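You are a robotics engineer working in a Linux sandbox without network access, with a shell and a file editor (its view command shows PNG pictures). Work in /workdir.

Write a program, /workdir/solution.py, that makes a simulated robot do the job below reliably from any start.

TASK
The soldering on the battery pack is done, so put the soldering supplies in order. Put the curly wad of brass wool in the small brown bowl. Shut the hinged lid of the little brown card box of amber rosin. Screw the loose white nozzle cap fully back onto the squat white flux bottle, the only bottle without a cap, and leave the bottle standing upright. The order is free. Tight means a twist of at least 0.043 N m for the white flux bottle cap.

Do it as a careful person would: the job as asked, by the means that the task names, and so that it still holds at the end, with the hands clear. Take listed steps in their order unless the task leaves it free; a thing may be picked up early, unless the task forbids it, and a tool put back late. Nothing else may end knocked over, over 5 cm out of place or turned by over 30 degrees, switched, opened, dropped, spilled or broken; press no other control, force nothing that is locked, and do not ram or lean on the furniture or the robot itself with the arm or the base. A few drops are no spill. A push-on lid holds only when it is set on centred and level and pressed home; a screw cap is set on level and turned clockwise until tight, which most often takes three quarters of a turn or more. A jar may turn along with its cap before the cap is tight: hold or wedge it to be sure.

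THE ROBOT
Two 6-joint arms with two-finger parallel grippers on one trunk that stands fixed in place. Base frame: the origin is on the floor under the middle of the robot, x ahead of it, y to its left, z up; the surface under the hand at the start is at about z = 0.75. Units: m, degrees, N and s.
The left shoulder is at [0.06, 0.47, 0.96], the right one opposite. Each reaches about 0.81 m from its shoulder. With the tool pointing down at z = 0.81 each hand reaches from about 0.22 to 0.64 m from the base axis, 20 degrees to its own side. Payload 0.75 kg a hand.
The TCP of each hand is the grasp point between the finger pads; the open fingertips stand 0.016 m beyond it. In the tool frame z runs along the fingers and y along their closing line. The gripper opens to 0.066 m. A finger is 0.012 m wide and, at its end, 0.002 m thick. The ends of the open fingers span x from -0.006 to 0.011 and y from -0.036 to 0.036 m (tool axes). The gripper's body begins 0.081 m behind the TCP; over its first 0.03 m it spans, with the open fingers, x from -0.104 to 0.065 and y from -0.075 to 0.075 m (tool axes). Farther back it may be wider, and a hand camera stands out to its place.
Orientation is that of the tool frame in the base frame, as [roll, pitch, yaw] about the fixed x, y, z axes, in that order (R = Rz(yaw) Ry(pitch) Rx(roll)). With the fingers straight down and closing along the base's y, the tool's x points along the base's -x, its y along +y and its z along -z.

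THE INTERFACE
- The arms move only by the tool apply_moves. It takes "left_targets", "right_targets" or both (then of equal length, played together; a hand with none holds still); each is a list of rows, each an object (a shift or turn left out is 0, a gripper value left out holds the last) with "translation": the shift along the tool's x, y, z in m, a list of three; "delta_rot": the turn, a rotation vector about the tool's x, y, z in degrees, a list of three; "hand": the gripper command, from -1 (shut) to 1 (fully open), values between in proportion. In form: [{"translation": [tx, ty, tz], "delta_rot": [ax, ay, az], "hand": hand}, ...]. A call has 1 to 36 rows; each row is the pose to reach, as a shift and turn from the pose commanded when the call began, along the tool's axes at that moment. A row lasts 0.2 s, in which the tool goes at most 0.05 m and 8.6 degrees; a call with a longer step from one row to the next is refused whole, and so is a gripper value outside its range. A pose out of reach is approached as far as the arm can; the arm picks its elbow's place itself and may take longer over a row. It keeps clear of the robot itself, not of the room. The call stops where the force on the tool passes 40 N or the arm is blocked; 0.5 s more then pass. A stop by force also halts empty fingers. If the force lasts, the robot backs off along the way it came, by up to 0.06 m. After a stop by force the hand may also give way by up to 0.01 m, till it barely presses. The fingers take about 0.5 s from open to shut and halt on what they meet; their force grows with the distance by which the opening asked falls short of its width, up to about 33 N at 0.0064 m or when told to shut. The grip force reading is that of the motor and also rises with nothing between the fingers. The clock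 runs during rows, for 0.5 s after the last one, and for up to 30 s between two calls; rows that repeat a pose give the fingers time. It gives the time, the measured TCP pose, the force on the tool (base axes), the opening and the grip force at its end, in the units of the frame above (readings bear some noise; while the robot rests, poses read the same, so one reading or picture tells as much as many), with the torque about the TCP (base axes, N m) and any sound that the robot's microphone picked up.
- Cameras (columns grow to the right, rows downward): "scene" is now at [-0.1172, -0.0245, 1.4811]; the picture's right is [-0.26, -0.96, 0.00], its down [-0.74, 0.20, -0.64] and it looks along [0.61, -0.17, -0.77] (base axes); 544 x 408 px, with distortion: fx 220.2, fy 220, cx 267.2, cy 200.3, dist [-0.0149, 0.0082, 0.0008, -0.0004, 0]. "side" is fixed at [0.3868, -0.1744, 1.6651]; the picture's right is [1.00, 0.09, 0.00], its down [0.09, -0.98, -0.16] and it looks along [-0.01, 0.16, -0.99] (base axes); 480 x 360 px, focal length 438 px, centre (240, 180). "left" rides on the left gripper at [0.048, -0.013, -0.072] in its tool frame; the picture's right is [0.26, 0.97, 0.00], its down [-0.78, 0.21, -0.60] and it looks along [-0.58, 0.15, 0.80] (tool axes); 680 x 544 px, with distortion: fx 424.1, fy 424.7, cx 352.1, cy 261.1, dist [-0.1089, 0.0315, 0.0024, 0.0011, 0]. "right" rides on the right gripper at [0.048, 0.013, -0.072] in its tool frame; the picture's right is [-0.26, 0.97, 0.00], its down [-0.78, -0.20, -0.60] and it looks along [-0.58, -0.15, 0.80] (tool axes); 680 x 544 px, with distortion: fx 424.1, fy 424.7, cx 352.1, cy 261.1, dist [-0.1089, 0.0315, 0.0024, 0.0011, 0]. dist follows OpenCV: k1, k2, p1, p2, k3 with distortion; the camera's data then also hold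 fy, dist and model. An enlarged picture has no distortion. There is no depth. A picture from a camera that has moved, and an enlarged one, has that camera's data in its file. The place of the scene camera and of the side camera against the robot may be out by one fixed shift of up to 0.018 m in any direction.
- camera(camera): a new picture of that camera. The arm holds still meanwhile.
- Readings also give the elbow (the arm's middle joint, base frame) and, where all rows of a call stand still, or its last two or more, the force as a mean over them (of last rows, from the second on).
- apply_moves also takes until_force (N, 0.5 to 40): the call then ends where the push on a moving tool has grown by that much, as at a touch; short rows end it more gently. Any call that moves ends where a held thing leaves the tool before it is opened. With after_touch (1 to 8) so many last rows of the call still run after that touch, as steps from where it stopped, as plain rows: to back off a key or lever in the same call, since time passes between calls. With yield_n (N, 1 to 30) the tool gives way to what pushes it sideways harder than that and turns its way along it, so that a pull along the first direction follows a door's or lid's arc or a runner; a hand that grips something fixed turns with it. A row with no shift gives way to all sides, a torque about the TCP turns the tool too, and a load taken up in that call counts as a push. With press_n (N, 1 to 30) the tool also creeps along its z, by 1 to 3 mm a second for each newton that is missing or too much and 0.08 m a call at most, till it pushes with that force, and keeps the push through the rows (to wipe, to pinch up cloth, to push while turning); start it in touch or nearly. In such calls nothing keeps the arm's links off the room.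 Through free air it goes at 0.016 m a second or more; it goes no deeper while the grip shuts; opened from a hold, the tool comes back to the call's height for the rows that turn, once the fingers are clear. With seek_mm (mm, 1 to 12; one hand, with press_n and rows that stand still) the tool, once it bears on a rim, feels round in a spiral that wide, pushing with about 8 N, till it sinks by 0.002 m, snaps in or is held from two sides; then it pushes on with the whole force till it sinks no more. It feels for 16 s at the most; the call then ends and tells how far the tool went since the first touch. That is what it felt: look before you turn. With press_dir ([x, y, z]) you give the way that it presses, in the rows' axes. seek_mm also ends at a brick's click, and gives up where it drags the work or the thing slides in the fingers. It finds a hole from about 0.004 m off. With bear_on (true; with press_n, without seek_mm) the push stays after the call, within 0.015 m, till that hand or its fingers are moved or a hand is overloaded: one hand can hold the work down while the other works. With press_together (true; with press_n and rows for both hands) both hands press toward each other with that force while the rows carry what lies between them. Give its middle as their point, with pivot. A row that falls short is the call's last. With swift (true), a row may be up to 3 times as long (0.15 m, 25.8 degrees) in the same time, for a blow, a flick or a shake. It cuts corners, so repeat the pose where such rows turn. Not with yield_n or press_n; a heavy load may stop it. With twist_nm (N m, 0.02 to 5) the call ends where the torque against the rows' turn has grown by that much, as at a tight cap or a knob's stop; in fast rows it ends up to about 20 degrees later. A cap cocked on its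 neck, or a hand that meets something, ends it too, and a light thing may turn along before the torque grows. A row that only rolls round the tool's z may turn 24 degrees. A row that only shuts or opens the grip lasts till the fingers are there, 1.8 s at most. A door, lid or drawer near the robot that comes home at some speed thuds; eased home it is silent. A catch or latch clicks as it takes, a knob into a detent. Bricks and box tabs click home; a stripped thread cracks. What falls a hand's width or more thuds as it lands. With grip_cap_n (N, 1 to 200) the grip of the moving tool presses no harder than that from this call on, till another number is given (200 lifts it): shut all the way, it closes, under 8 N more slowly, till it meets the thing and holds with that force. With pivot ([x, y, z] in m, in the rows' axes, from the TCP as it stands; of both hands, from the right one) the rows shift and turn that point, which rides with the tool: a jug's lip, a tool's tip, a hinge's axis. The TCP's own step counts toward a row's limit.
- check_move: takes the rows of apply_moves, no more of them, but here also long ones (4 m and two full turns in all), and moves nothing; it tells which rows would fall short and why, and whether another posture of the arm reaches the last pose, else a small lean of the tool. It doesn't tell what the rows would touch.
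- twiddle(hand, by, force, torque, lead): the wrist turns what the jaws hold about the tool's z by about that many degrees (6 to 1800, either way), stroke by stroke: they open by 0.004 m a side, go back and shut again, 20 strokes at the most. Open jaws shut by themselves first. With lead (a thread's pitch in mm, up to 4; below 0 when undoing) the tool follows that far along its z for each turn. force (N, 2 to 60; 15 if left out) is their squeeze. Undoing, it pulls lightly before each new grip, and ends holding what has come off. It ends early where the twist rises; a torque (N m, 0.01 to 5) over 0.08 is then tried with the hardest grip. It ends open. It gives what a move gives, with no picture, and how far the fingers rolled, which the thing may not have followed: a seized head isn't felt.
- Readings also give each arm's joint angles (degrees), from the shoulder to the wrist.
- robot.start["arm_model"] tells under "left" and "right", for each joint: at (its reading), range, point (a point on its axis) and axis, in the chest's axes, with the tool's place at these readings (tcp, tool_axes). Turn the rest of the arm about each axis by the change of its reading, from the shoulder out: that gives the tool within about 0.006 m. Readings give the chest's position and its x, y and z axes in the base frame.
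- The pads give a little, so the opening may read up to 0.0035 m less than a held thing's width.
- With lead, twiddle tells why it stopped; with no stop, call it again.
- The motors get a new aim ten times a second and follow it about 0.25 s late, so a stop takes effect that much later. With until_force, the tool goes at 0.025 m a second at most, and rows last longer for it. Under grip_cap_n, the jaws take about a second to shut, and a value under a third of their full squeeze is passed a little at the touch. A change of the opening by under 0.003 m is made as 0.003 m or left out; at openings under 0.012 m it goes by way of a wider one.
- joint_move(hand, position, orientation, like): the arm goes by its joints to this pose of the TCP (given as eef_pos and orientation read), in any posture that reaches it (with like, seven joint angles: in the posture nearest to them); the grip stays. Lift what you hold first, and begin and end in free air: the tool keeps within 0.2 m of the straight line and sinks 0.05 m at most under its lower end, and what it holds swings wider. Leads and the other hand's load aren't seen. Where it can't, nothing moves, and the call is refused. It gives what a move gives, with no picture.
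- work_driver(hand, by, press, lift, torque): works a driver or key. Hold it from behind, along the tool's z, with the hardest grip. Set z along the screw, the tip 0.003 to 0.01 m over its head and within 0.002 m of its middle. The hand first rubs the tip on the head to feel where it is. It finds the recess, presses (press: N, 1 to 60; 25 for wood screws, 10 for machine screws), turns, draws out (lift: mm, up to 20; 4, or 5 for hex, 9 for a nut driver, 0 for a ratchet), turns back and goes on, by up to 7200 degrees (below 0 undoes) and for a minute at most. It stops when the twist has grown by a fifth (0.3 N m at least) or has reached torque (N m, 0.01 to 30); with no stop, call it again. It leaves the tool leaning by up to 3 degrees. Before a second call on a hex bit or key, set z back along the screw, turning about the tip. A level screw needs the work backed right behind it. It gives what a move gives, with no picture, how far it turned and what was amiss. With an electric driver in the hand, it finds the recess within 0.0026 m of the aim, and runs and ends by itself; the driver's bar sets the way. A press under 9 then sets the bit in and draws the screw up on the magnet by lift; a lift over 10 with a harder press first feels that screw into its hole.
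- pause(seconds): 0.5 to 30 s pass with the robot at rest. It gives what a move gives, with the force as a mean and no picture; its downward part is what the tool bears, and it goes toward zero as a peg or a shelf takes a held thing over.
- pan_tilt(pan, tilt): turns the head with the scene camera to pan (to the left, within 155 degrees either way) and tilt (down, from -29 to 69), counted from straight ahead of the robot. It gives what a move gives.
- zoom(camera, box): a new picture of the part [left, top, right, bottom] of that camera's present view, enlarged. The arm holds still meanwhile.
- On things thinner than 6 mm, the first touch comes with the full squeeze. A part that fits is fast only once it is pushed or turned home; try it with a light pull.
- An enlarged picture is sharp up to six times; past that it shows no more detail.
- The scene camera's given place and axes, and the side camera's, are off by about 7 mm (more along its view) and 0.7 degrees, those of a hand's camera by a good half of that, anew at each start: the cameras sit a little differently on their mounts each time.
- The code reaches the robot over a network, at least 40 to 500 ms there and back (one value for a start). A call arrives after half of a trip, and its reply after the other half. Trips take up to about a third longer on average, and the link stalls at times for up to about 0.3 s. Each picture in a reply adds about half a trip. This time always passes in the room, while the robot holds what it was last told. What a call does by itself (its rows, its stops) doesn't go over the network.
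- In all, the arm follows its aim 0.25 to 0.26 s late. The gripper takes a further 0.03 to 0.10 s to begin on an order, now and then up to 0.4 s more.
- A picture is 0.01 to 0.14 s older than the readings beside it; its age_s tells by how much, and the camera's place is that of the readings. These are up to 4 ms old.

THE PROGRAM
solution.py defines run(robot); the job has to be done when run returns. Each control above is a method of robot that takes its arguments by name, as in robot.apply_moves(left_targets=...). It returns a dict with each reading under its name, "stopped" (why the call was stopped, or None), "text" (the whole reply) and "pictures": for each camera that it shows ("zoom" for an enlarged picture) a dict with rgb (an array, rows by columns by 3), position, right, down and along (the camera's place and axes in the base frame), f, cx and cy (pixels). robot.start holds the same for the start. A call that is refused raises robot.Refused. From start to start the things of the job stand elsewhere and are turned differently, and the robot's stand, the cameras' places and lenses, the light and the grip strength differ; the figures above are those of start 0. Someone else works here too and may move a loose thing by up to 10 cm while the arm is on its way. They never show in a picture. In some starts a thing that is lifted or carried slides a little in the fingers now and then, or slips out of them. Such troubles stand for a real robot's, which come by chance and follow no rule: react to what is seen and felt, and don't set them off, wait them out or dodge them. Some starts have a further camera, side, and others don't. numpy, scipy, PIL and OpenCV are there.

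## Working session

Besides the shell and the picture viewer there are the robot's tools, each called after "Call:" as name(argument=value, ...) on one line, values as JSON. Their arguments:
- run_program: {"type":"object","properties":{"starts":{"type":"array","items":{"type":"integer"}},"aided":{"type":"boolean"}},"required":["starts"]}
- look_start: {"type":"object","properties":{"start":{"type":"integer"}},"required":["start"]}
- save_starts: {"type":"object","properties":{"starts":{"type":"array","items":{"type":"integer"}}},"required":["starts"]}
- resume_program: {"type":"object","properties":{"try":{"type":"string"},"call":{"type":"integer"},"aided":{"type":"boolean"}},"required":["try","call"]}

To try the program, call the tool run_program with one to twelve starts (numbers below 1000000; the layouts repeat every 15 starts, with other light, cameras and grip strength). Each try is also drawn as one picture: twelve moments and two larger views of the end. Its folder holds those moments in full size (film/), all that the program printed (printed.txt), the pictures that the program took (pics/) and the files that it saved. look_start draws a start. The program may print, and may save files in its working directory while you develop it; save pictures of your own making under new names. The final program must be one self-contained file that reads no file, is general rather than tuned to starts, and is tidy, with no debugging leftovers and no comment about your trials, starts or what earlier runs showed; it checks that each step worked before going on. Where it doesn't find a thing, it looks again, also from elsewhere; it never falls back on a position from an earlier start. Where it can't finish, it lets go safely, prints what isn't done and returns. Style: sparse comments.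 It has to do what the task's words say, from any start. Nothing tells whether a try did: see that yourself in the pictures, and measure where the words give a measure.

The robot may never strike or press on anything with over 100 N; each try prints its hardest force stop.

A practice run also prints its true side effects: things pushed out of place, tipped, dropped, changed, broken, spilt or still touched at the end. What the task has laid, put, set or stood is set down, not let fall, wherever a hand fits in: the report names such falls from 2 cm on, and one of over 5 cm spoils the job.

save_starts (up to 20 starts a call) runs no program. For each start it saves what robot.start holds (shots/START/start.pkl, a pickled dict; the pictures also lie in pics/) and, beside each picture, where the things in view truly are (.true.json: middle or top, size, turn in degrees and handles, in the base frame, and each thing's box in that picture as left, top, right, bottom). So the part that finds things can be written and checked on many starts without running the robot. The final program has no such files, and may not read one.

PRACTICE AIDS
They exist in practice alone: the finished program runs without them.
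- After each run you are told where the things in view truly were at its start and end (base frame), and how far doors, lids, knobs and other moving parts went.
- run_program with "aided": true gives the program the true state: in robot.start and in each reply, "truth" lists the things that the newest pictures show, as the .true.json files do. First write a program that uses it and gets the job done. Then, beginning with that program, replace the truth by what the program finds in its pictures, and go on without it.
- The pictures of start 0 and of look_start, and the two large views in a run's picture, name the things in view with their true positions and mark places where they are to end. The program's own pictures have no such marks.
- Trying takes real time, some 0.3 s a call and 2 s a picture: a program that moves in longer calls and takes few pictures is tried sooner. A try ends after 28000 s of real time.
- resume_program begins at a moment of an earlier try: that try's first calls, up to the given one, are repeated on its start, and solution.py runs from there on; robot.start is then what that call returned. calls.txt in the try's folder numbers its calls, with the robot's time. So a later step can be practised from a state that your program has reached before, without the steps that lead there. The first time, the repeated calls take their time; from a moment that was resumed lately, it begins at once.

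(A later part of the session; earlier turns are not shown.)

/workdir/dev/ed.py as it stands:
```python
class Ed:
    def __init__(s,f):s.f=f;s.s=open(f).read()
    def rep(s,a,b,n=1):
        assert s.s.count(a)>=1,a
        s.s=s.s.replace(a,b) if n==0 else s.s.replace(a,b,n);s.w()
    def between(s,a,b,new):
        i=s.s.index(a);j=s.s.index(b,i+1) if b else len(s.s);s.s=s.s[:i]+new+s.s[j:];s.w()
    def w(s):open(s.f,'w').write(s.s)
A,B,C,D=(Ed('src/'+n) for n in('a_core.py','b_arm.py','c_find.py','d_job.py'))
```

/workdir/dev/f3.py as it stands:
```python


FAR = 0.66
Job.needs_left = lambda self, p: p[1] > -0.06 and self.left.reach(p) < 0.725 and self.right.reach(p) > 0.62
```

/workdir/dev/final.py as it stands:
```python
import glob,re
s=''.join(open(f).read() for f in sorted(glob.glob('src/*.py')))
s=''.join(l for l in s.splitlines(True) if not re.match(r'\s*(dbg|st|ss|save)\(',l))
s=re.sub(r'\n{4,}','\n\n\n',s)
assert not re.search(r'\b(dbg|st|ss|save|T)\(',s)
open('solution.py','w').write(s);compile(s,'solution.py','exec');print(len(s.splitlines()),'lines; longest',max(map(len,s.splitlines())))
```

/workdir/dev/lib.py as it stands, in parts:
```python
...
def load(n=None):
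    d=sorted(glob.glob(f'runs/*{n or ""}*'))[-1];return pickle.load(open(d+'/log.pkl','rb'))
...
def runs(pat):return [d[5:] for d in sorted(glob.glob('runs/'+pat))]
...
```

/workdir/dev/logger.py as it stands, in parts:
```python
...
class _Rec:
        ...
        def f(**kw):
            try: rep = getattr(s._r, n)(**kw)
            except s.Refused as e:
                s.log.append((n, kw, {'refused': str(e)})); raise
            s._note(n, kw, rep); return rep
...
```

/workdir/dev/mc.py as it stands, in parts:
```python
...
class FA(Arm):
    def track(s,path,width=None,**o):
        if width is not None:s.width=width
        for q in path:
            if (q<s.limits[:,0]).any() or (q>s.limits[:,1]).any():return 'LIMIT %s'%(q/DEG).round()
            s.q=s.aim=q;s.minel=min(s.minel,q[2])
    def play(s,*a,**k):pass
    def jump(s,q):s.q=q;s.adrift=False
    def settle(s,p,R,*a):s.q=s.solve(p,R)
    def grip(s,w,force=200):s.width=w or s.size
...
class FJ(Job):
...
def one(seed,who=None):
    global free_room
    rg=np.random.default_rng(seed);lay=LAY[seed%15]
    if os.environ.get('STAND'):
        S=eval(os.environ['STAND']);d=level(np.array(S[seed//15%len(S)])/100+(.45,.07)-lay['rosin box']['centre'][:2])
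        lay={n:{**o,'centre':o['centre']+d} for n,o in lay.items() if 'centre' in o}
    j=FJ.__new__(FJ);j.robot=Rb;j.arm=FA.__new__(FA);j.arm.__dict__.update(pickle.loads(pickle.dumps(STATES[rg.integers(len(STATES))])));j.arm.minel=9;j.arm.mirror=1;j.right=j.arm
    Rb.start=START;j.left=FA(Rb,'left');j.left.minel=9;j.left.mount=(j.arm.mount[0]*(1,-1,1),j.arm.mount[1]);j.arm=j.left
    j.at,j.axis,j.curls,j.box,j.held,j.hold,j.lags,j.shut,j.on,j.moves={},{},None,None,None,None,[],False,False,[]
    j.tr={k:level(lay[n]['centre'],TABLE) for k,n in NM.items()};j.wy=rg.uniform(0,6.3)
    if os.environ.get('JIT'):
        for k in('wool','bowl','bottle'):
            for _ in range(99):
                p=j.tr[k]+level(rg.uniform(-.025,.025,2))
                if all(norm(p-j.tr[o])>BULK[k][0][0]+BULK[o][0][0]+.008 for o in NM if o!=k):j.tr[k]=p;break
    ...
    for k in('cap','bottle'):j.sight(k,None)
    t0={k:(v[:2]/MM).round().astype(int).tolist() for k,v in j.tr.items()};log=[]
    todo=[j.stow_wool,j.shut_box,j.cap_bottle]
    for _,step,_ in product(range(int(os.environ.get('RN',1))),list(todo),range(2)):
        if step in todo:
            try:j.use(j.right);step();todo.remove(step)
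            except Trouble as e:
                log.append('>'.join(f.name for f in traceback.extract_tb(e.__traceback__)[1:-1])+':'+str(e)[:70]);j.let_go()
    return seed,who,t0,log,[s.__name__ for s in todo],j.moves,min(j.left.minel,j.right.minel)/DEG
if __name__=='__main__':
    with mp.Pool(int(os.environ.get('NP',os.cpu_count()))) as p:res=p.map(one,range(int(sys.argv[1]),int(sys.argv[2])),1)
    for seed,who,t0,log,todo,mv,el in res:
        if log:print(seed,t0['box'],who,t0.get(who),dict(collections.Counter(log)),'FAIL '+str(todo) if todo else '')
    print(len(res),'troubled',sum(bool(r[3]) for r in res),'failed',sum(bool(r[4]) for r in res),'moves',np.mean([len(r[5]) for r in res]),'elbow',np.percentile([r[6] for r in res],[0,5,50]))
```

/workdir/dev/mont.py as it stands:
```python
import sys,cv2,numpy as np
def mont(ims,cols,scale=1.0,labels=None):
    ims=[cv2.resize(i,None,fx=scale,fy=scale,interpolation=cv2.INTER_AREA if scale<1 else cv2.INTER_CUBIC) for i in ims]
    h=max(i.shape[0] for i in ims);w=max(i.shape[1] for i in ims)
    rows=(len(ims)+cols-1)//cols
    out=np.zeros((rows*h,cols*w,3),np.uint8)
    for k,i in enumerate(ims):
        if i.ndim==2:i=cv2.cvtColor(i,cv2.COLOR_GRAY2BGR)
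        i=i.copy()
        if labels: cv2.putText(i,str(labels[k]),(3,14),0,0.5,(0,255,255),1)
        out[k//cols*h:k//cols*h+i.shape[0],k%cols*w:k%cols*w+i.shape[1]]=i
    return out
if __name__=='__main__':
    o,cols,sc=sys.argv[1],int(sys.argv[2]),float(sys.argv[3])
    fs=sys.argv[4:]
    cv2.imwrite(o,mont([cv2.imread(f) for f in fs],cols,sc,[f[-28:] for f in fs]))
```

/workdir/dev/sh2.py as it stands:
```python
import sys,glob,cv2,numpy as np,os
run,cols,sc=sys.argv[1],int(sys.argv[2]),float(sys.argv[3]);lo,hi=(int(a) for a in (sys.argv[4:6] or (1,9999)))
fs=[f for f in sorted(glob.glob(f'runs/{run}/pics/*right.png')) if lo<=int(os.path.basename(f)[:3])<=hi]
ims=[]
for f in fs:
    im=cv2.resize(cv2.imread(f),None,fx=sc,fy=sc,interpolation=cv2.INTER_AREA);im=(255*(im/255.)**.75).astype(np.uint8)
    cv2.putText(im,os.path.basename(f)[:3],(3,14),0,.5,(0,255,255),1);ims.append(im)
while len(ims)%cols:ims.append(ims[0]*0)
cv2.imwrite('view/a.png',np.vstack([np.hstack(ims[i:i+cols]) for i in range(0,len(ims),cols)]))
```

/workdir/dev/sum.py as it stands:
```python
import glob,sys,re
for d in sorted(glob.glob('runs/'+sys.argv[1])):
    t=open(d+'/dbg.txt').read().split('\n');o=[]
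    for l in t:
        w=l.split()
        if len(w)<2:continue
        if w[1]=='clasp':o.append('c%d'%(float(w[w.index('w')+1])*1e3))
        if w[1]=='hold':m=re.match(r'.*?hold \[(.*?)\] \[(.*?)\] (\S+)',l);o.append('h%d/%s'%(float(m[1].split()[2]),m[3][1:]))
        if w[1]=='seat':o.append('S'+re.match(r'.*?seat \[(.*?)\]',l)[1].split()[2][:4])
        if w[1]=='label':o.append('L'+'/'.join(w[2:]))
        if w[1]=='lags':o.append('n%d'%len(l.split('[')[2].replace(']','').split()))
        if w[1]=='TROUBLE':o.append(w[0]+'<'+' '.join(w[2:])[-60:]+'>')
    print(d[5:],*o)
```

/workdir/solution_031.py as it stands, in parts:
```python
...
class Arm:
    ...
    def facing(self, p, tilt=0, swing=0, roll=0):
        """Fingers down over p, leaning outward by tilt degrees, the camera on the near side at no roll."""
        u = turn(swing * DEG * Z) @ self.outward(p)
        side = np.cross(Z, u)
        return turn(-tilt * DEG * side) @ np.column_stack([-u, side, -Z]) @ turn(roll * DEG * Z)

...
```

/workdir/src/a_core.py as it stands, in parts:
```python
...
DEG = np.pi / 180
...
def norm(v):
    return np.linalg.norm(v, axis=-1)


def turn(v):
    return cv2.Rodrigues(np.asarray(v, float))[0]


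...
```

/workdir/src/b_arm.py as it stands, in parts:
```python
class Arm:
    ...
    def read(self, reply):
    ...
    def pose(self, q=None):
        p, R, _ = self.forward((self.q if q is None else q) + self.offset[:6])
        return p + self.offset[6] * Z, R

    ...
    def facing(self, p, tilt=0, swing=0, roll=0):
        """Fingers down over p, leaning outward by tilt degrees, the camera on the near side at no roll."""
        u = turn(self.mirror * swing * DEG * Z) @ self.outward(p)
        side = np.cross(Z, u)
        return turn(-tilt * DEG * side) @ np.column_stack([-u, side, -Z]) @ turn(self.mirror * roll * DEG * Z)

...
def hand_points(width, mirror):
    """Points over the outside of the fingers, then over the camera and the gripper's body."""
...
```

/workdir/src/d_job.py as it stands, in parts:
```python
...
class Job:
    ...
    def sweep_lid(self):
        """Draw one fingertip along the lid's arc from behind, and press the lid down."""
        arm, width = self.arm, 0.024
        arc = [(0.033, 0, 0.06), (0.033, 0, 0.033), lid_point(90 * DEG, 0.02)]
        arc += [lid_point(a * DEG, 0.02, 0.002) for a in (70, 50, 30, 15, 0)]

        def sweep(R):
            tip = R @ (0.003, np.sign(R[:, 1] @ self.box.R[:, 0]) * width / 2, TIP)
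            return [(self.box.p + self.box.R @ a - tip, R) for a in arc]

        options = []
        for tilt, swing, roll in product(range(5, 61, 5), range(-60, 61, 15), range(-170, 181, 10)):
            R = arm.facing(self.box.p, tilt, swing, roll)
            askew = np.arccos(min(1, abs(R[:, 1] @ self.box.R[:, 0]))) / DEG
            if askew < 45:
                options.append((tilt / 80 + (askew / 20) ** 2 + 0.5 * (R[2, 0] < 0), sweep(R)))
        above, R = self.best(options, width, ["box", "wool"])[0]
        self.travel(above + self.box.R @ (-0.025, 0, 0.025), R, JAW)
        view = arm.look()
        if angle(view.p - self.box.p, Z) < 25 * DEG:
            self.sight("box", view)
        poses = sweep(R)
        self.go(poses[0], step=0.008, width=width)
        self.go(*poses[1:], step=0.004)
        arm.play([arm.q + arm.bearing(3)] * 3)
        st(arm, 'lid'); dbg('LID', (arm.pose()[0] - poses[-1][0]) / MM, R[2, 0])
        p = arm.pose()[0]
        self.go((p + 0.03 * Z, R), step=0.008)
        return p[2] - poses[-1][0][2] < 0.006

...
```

```bash
cd /workdir; python3 dev/sum.py '033*'; grep -h "mount\|LID\|spot" runs/033*/dbg.txt | cut -c1-160; sed -n '/shut_box/,/hover/p' runs/033_start160/dbg.txt | cut -c1-190 | grep -v " body \|best"; cat > dev/lamp.py <<'E'
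exec(open('dev/lib.py').read())
for d in runs(sys.argv[1]):
    L=load(d);lamp=[t['centre'] for n,k,r in L for t in r.get('truth',[]) if t['name']=='work lamp head'][0];o={}
    for i,(n,k,r) in enumerate(L):
        if 'left_eef_pos' not in r:continue
        P={}
        for s,m in(('left',-1),('right',1)):
            R=Rotation.from_euler('xyz',r[s+'_orientation'],degrees=True).as_matrix()
            P[s]=np.vstack([*hand_points(.066,m),[(0,0,-.12),(0,0,-.16),(0,0,-.2)]])@R.T+r[s+'_eef_pos']
            o[s]=min(o.get(s,(9,)),(round(norm(P[s]-lamp).min(),3).item(),i))
        o['arms']=min(o.get('arms',(9,)),(round(norm(P['left'][:,None]-P['right']).min(),3).item(),i)) if i>3 else (9,)
    print(d,o)
E
python3 dev/lamp.py '033*'
```

```text
033_start160 c22 L0.96/2.48 c47 h53/.86 c47 h46/.95 c20 h20/. c20 h18/.99 S63.6 c20 n28
033_start170 c22 L0.93/2.86 c47 h46/.86 c20 h17/.98 c20 h18/.96 S63.9 c20 n23
033_start173 c22 L1./2.14 c47 h38/.83 c47 h47/.8 c20 h17/.98 c20 h20/.96 S63.6 c20 n25
[10] mount right 1. [-1.93 -0.32  4.35] [-0.06  0.26 -0.29]
[80] mount left 0.99 [0.43 1.03 0.14] [0.12 0.17 0.7 ]
[101] LID [ 1.03 -0.53 -0.57] 0.09
[117] spot [433.21   0.18 750.  ] 47.17
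[142] spot [395.71 -79.38 750.  ] 56.73
[163] spot [ 459.54 -144.88  750.  ] 32.69
[10] mount right 0.98 [ 0.62  0.63 -6.19] [-0.32 -0.04  0.12]
[75] mount left 1. [-1.67  4.11  7.48] [ 0.12 -0.22 -0.  ]
[97] LID [-0.81 -0.43 -0.35] 0.08
[110] spot [ 447.81 -131.12  750.  ] 80.18
[129] spot [ 501.87 -205.56  750.  ] 57.
[10] mount right 0.99 [ 1.06  5.72 -4.29] [-0.46 -0.18 -0.29]
[68] mount left 1. [1.1  0.62 6.97] [ 0.33 -0.04  0.11]
[90] LID [-0.78  0.46 -1.09] 0.08
[106] spot [438.81 -35.65 750.  ] 37.95
[132] spot [ 428.01 -110.05  750.  ] 44.97
[158] spot [ 485.16 -179.39  750.  ] 59.43
[59] STEP shut_box
[63] sight cap 0.22 [535.3  -70.19 750.  ] [-0.06 -0.54] [[0.54, -0.065, 0.768], -90.0, 0]
[63] sight bottle 0.22 [562.02   9.5  750.  ] [26.66 79.16] [[0.567, 0.015, 0.785], -143.0, 0]
[63] sight box 0.22 False False [[0.45, 0.12, 0.757], -90.0, 0]
[66] sight box 0.22 False False [[0.45, 0.12, 0.757], -90.0, 0]
[70] sight box 0.22 [446.5 110.5 750. ] [-53.5  60.5] [[0.45, 0.12, 0.757], -90.0, 0]
[80] mount left 0.99 [0.43 1.03 0.14] [0.12 0.17 0.7 ]
[84] sight cap 0.22 [536.27 -66.74 750.  ] [0.97 3.45] [[0.54, -0.065, 0.768], -90.0, 0]
[84] sight bottle 0.22 [563.18  13.26 750.  ] [27.88 83.45] [[0.567, 0.015, 0.785], -143.0, 0]
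[87] sight bottle 0.06 [562.81  12.45 750.  ] [-0.38 -0.81] [[0.567, 0.015, 0.785], -143.0, 0]
[91] sight bottle 0.06 [563.46  16.79 750.  ] [0.65 4.34] [[0.567, 0.015, 0.785], -143.0, 0]
[94] sight box 0.1 [445.  119.5 750. ] [-1.5  9. ] [[0.45, 0.12, 0.757], -90.0, 0]
[97] sight box 0.03 [444.5 119.5 750. ] [-0.5 -0. ] [[0.45, 0.12, 0.757], -90.0, 0]
[101] lid p [427.56 123.81 781.59] q5 127.59 lead [ 0.03 -0.04 -0.16 -0.13  0.07  0.09] F [-9.3, 7.4, 7.2] Mz 0.03 w 0.0239 0.  left joints allow a turn about the tool's z of: [300.0, -40.0]
[101] LID [ 1.03 -0.53 -0.57] 0.09
[105] sight box 0.1 False False [[0.45, 0.12, 0.757], -90.0, 0]
[105] label 0.96 2.48
[105] SHUT [[0.448, 0.12, 0.765], -0.0] [[0.45, 0.12, 0.757], -90.0, 0]
[105] STEP cap_bottle
[111] sight cap 0.22 [535.48 -70.81 750.  ] [-0.78 -4.08] [[0.54, -0.065, 0.768], -90.0, 0]
[111] sight bottle 0.22 [562.63   9.46 750.  ] [26.36 76.2 ] [[0.567, 0.015, 0.785], -143.0, 0]
[117] spot [433.21   0.18 750.  ] 47.17
[121] sight bottle 0.03 [562.27  18.23 750.  ] [-0.35  8.77] [[0.567, 0.015, 0.785], -143.0, 0]
[123] sight bottle 0.03 [563.39  16.77 750.  ] [ 1.12 -1.46] [[0.567, 0.015, 0.785], -143.0, 0]
[123] settled [0.08 0.86 4.17]
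[124] sight bottle 0.03 [563.8  16.2 750. ] [ 0.41 -0.57] [[0.567, 0.015, 0.785], -143.0, 0]
[126] clasp p [559.05  20.88 798.42] q5 0.61 lead [-0.03 -1.78 -0.25 -0.04 -0.12 -0.07] F [-6.2, 5.8, 0.1] Mz -0.06 w 0.0471 14.5  left joints allow a turn about the tool's z of: [170.0, -17
[129] hold [31.25 -0.07 53.75] [-34.23   0.15 -45.94] 0.86 [[0.438, -0.002, 0.785], 176.0, 0]
[130] down p [433.19   5.81 816.06] q5 -67.75 lead [-0.06  0.26 -0.23  0.25 -0.23 -0.6 ] F [-12.4, 11.8, 10.4] Mz 0.08 w 0.0445 12.9  left joints allow a turn about the tool's z of: [100.0, 
[134] sight bottle 0.03 [432.99   0.93 750.  ] [-1.78  2.57] [[0.437, 0.0, 0.785], 176.0, 0]
[139] sight cap 0.22 [536.3  -70.24 750.  ] [0.81 0.57] [[0.54, -0.065, 0.768], -90.0, 0]
[139] sight bottle 0.22 [436.29  -4.28 750.  ] [-99.19  66.53] [[0.437, 0.0, 0.785], 176.0, 0]
[142] spot [395.71 -79.38 750.  ] 56.73
[145] sight bottle 0.03 [437.04  -4.15 750.  ] [0.75 0.13] [[0.437, 0.0, 0.785], 176.0, 0]
[147] sight bottle 0.03 [437.2   -3.83 750.  ] [0.15 0.32] [[0.437, 0.0, 0.785], 176.0, 0]
[149] settled [-0.92 -1.05  0.28]
[150] sight bottle 0.03 [436.53  -4.69 750.  ] [-0.67 -0.86] [[0.437, 0.0, 0.785], 176.0, 0]
[152] clasp p [434.88  -6.67 797.33] q5 2.92 lead [ 0.04 -1.69 -0.2  -0.03 -0.06  0.16] F [-1.8, -2.7, -0.1] Mz 0. w 0.0471 10.9 
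[155] hold [ 7.79 -0.12 46.49] [-12.97   0.22 -55.81] 0.95 [[0.399, -0.073, 0.796], 175.0, 0]
[156] down p [394.46 -81.01 797.18] q5 2.63 lead [-0.05 -0.21  0.25  0.22 -0.59 -0.16] F [-1.2, -2.0, 7.2] Mz 0. w 0.0471 11.9 
[160] sight bottle 0.03 [397.25 -77.84 750.  ] [0.74 0.88] [[0.399, -0.073, 0.785], 175.0, 0]
[163] spot [ 459.54 -144.88  750.  ] 32.69
[166] sight cap 0.03 [537.44 -69.46 750.  ] [1.14 0.78] [[0.54, -0.065, 0.768], -90.0, 0]
[168] sight cap 0.03 [538.56 -68.57 750.  ] [1.12 0.89] [[0.54, -0.065, 0.768], -90.0, 0]
[172] settled [ 0.31 -0.08  0.84]
[173] sight cap 0.03 [538.1  -69.24 750.  ] [-0.47 -0.68] [[0.54, -0.065, 0.768], -90.0, 0]
[175] clasp p [535.72 -71.15 770.73] q5 2.12 lead [-0.03 -1.65 -0.24  0.11 -0.27 -0.02] F [-5.9, -4.8, 0.4] Mz -0.02 w 0.0201 15.2 
[178] hold [ 4.19  0.1  20.32] [-19.61   0.15 -53.83] 1. [[0.462, -0.139, 0.779], -90.0, 0]
[179] down p [ 457.06 -146.42  770.98] q5 1.28 lead [-0.08 -0.13 -0.27  0.19 -1.03 -0.05] F [-11.0, -8.9, 7.6] Mz -0.01 w 0.0201 14.9 
[183] sight cap 0.03 [ 459.54 -144.46  750.  ] [ 0.28 -0.03] [[0.463, -0.139, 0.768], -90.0, 0]
[186] sight cap 0.03 [ 461.6  -143.38  750.  ] [2.07 1.08] [[0.463, -0.139, 0.768], -90.0, 0]
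[188] sight cap 0.03 [ 462.78 -142.7   750.  ] [1.18 0.68] [[0.463, -0.139, 0.768], -90.0, 0]
[189] settled [-0.19 -0.26 -0.75]
[190] sight cap 0.03 [ 463.38 -142.75  750.  ] [ 0.59 -0.05] [[0.463, -0.139, 0.768], -90.0, 0]
[192] clasp p [ 462.87 -141.13  768.19] q5 -87.43 lead [-0.02 -1.75 -0.24 -0.11  0.05 -0.06] F [3.7, 3.5, -0.7] Mz 0.02 w 0.0205 14.5 
[198] hold [ 1.45  0.05 18.33] [  0.57  -0.48 -57.29] 0.99 [[0.378, -0.082, 0.851], -10.0, 1]
[200] sight bottle 0.03 [400.37 -75.67 750.  ] [3.12 2.17] [[0.399, -0.073, 0.785], 175.0, 0]
[202] sight bottle 0.03 [400.81 -76.23 750.  ] [ 0.44 -0.57] [[0.399, -0.073, 0.785], 175.0, 0]
[206] hover [-0.01  0.42  1.68] [[0.398, -0.072, 0.84], -10.0, 1] [[0.399, -0.073, 0.785], 175.0, 0]
033_start160 {'left': (0.054, 98), 'right': (0.22, 146), 'arms': (0.227, 35)}
033_start170 {'left': (0.056, 89), 'right': (0.217, 114), 'arms': (0.25, 69)}
033_start173 {'left': (0.055, 81), 'right': (0.19, 134), 'arms': (0.221, 125)}
```

```bash
cd /workdir && python3 - <<'E'
exec(open('dev/ed.py').read())
B.rep('u = turn(self.mirror * swing * DEG * Z)','u = turn(swing * DEG * Z)')
B.rep('@ turn(self.mirror * roll * DEG * Z)','@ turn(roll * DEG * Z)')
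D.rep('''            if askew < 45:
                options.append((tilt / 80 + (askew / 20) ** 2 + 0.5 * (R[2, 0] < 0), sweep(R)))
''','''            if askew < 45:
                # The gripper's long side is better kept to the right, away from the lamp.
                options.append((tilt / 80 + (askew / 20) ** 2 + 0.5 * (R[1, 0] < 0), sweep(R)))
''')
M=Ed('dev/mc.py')
M.rep("s.minel=min(s.minel,q[2])\n","""s.minel=min(s.minel,q[2])
            p,R=s.pose();P=np.vstack([*hand_points(.066,s.mirror),[(0,0,-.12),(0,0,-.16),(0,0,-.2)]])@R.T+p;d=norm(P-LAMP[0]).min()
            if d<LAMP[1]:LAMP[1:]=d,s.side+'>'.join(f.name for f in traceback.extract_stack()[-6:-2])
""")
M.rep("NM={","LAMP=[0,9,'']\nNM={")
M.rep("    j=FJ.__new__","    LAMP[:]=lay['work lamp head']['centre'],9,''\n    j=FJ.__new__")
M.rep("j.right.minel)/DEG","j.right.minel)/DEG,tuple(LAMP[1:])")
M.rep("mv,el in res","mv,el,la in res")
M.rep("    print(len(res)","    print(sorted((round(float(r[7][0]),3),r[7][1]) for r in res)[:4])\n    print(len(res)")
E
JIT=1 WHO="none bottle" STAND='[(5,5),(0,5),(0,10)]' timeout 570 python3 dev/mc.py 0 45 | cut -c1-330
```

```text
[(0.084, 'leftbring_near>bring_within>take>travel'), (0.084, 'leftone>shut_box>watch>travel'), (0.084, 'leftsweep_lid>sweep_lid>travel>go'), (0.084, 'leftsweep_lid>sweep_lid>travel>go')]
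45 troubled 0 failed 0 moves 3.4 elbow [45.2  46.78 54.07]
```

```bash
cd /workdir && (JIT=1 WHO="wool bottle bottle cap bowl box" STAND='[(0,0),(5,0),(0,5),(0,-5),(5,0),(5,5),(5,-5),(-5,0)]' python3 dev/mc.py 1200 1560 | cut -c1-260 > /tmp/mc.txt 2>&1 &) ; sleep 570; cat /tmp/mc.txt
```

```text
(no output)
```

```bash
for i in $(seq 56); do pgrep -f dev/mc.py >/dev/null || break; sleep 10; done; cat /tmp/mc.txt
```

```text
1283 [500, 120] cap [632, -3] {'cap_bottle>bring_near>bring_within>take:there is no free way': 2} FAIL ['cap_bottle']
1399 [500, 120] cap [663, -11] {'cap_bottle>bring_near>bring_within>take:there is no free way': 2} FAIL ['cap_bottle']
1407 [500, 120] cap [616, 6] {'cap_bottle>bring_near>bring_within>take:there is no free way': 2} FAIL ['cap_bottle']
1510 [500, 70] cap [668, -55] {'cap_bottle>bring_near>bring_within>take:there is no free way': 2} FAIL ['cap_bottle']
1528 [500, 120] wool [505, 4] {'cap_bottle>bring_near>bring_within>take:there is no free way': 2} FAIL ['cap_bottle']
[(0.027, 'leftone>shut_box>watch>travel'), (0.04, 'leftshut_box>sweep_lid>sweep_lid>travel'), (0.044, 'leftone>shut_box>watch>travel'), (0.05, 'leftsweep_lid>sweep_lid>travel>go')]
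360 troubled 5 failed 5 moves 3.033333333333333 elbow [42.52 48.89 55.01]
```

```bash
cd /workdir && python3 dev/final.py && diff solution_031.py solution.py | grep '^[<>]' | cut -c1-130 | head -190
```

```text
1314 lines; longest 118
>         self.mirror = 1 if side == "right" else -1
<         q = np.r_[np.arctan2(u[1], u[0]), np.radians([35, 80, 0, 50, 0])]
>         q = np.r_[self.mirror * np.arctan2(u[1], u[0]), np.radians([35, 80, 0, 50, 0])]
<         q[5] = turn_of(B.T @ align(R[:, 2], B[:, 2]) @ R)[2]
>         q[5] = self.mirror * turn_of(B.T @ align(R[:, 2], B[:, 2]) @ R)[2]
>     def reach(self, P):
>         return norm((P - self.shoulder)[..., :2])
> 
< def hand_points(width):
> def hand_points(width, mirror):
<     return np.vstack([finger, finger * (1, -1, 1)]), np.array(body) * MM
>     return np.vstack([finger, finger * (1, -1, 1)]), np.array(body) * (1, mirror, 1) * MM
> FAR = 0.715  # how far it can work on the bench when it leans
<         self.arm = Arm(robot, "right")
>         self.left, self.right = Arm(robot, "left"), Arm(robot, "right")
>         self.arm = self.left
<     def prepare(self):
<         left, aside = Arm(self.robot, "left"), np.array([0.27, 0.27, 1.1])
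<         left.jump(left.posture(aside, left.facing(aside)))
<         for waist in (8, 20, -4, 32):
<             self.arm.jump(np.radians([waist, 40, 45, 0, 25, 0]))
<             self.arm.find_mount()
<             if self.arm.mount:
>     def use(self, arm):
>         """Put the other arm away and go on with this one."""
>         if arm is not self.arm:
>             self.park()
>             self.arm = arm
>         if not arm.mount:
>             self.calibrate()
> 
>     def calibrate(self):
>         """Gauge the camera on the fingers, held up against the wall, and the joints on the upright bottle."""
>         arm = self.arm
>         for waist in (8, 20, -4, 32) if arm is self.right else (40, 52, 28):
>             arm.jump(np.radians([waist, 40, 45, 0, 25, 0]))
>             arm.find_mount()
>             if arm.mount:
<         for slant in (0, 60) if "bottle" in self.at else ():
<             self.sight("bottle", self.watch(self.at["bottle"] + 0.03 * Z, 0.2, slant), 0.06)
>         name = "bottle" if "bottle" in self.at else "capped bottle"
>         for slant in (0, 60) if name in self.at else ():
>             self.sight(name, self.watch(self.at[name] + 0.03 * Z, 0.2, slant), 0.06)
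> 
>     def needs_left(self, p):
>         return self.right.reach(p) > max(FAR, self.left.reach(p))
<         fingers, body, load = (np.vstack([P @ R.T + p for p, R in poses]) for P in (*hand_points(width), self.load()))
>         fingers, body, load = (np.vstack([P @ R.T + p for p, R in poses])
>                                for P in (*hand_points(width, arm.mirror), self.load()))
>     def stretch(self, goal, tilt):
>         """How badly a lean of the hand, which it keeps while it carries, reaches the goal."""
>         return 3 * short_of(NEAR + 0.2 * np.sin(tilt * DEG) - self.arm.reach(goal), -0.015, 0.005)
> 
<         rise = max(0.0, TABLE + 0.12 - (np.vstack(hand_points(JAW)) @ R.T + p)[:, 2].min())
>         rise = max(0.0, TABLE + 0.12 - (np.vstack(hand_points(JAW, self.arm.mirror)) @ R.T + p)[:, 2].min())
<     def spot_for(self, name, origin):
<         """A clear, dark place on the bench over which the tool can point straight down."""
<         arm = self.arm
<         c = level(arm.shoulder, TABLE) + (NEAR - 0.04) * arm.outward(origin)
>     def spot_for(self, name, origin, reach=NEAR):
>         """A clear, dark place on the bench within that reach of the right arm and of the one at work."""
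>         c = level(self.right.shoulder, TABLE) + (reach - 0.04) * self.right.outward(origin)
<         cost = (norm(P - origin) + 3 * abs(norm((P - arm.shoulder)[..., :2]) - NEAR + 0.04)
>         beyond = np.maximum(self.right.reach(P), self.arm.reach(P)) - reach
>         cost = (norm(P - origin) + 3 * abs(beyond + 0.04) + 50 * np.maximum(beyond + 0.008, 0)
<         return norm(level(self.at[name] - self.arm.shoulder)) > NEAR
>         return self.right.reach(self.at[name]) > NEAR
> 
>     def bring_within(self, name, reach):
>         goal = self.spot_for(name, self.at[name], reach)
>         self.take(name, [(tilt / 80 + abs(swing) / 300 + roll / 600 + self.stretch(goal, tilt), tilt, swing, roll)
>                          for tilt, swing, roll in product(range(0, 61, 3), range(-60, 61, 15), (0, 180))])
>         self.carry_low(goal + 0.012 * Z)
>         self.put(goal)
>         if self.shifted(name, self.arm.look()) > 0.02:
>             raise Trouble(f"the {name} does not stand where it was put")
>         """Stand a thing where the right hand can point straight down on it."""
>         if self.needs_left(self.at[name]):
>             self.use(self.left)
>             self.need(name)
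>             self.bring_within(name, FAR - 0.02)
>             self.use(self.right)
>             self.survey()
>             self.need(name)
<             goal = self.spot_for(name, self.at[name])
<             self.take(name, [(tilt / 80 + abs(swing) / 300 + roll / 600, tilt, swing, roll)
<                              for tilt, swing, roll in product(range(0, 61, 3), range(-60, 61, 15), (0, 180))])
<             self.carry_low(goal + 0.012 * Z)
<             self.put(goal)
<             if self.shifted(name, self.arm.look()) > 0.02:
<                 raise Trouble(f"the {name} does not stand where it was put")
>             self.bring_within(name, NEAR)
<                 options.append((cost + tilt / 60, way))
>                 options.append((cost + tilt / 60 + self.stretch(self.at["bowl"], tilt), way))
<                 options.append((tilt / 80 + (askew / 20) ** 2 + 0.5 * (R[2, 0] < 0), sweep(R)))
>                 # The gripper's long side is better kept to the right, away from the lamp.
>                 options.append((tilt / 80 + (askew / 20) ** 2 + 0.5 * (R[1, 0] < 0), sweep(R)))
>             if self.needs_left(self.box.p):
>                 self.use(self.left)
<         rest = level(self.arm.shoulder, TABLE + 0.25) + 0.4 * self.arm.outward(BENCH[0])
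>         rest = self.arm.shoulder + (0.21, 0.2 * self.arm.mirror, 0.14)
<     todo = {job.prepare: "the arm is not ready", job.stow_wool: "the wool is not in the bowl",
<             job.shut_box: "the rosin box is not shut", job.cap_bottle: "the flux bottle is not capped"}
>     todo = {job.stow_wool: "the wool is not in the bowl", job.shut_box: "the rosin box is not shut",
>             job.cap_bottle: "the flux bottle is not capped"}
<         if step in todo and (step == job.prepare or job.arm.mount):
>         if step in todo:
>                 job.use(job.right)
<         print(f"Not done: {what} ({reasons.get(step, 'not tried')}).")
>         print(f"Not done: {what} ({reasons[step]}).")
```

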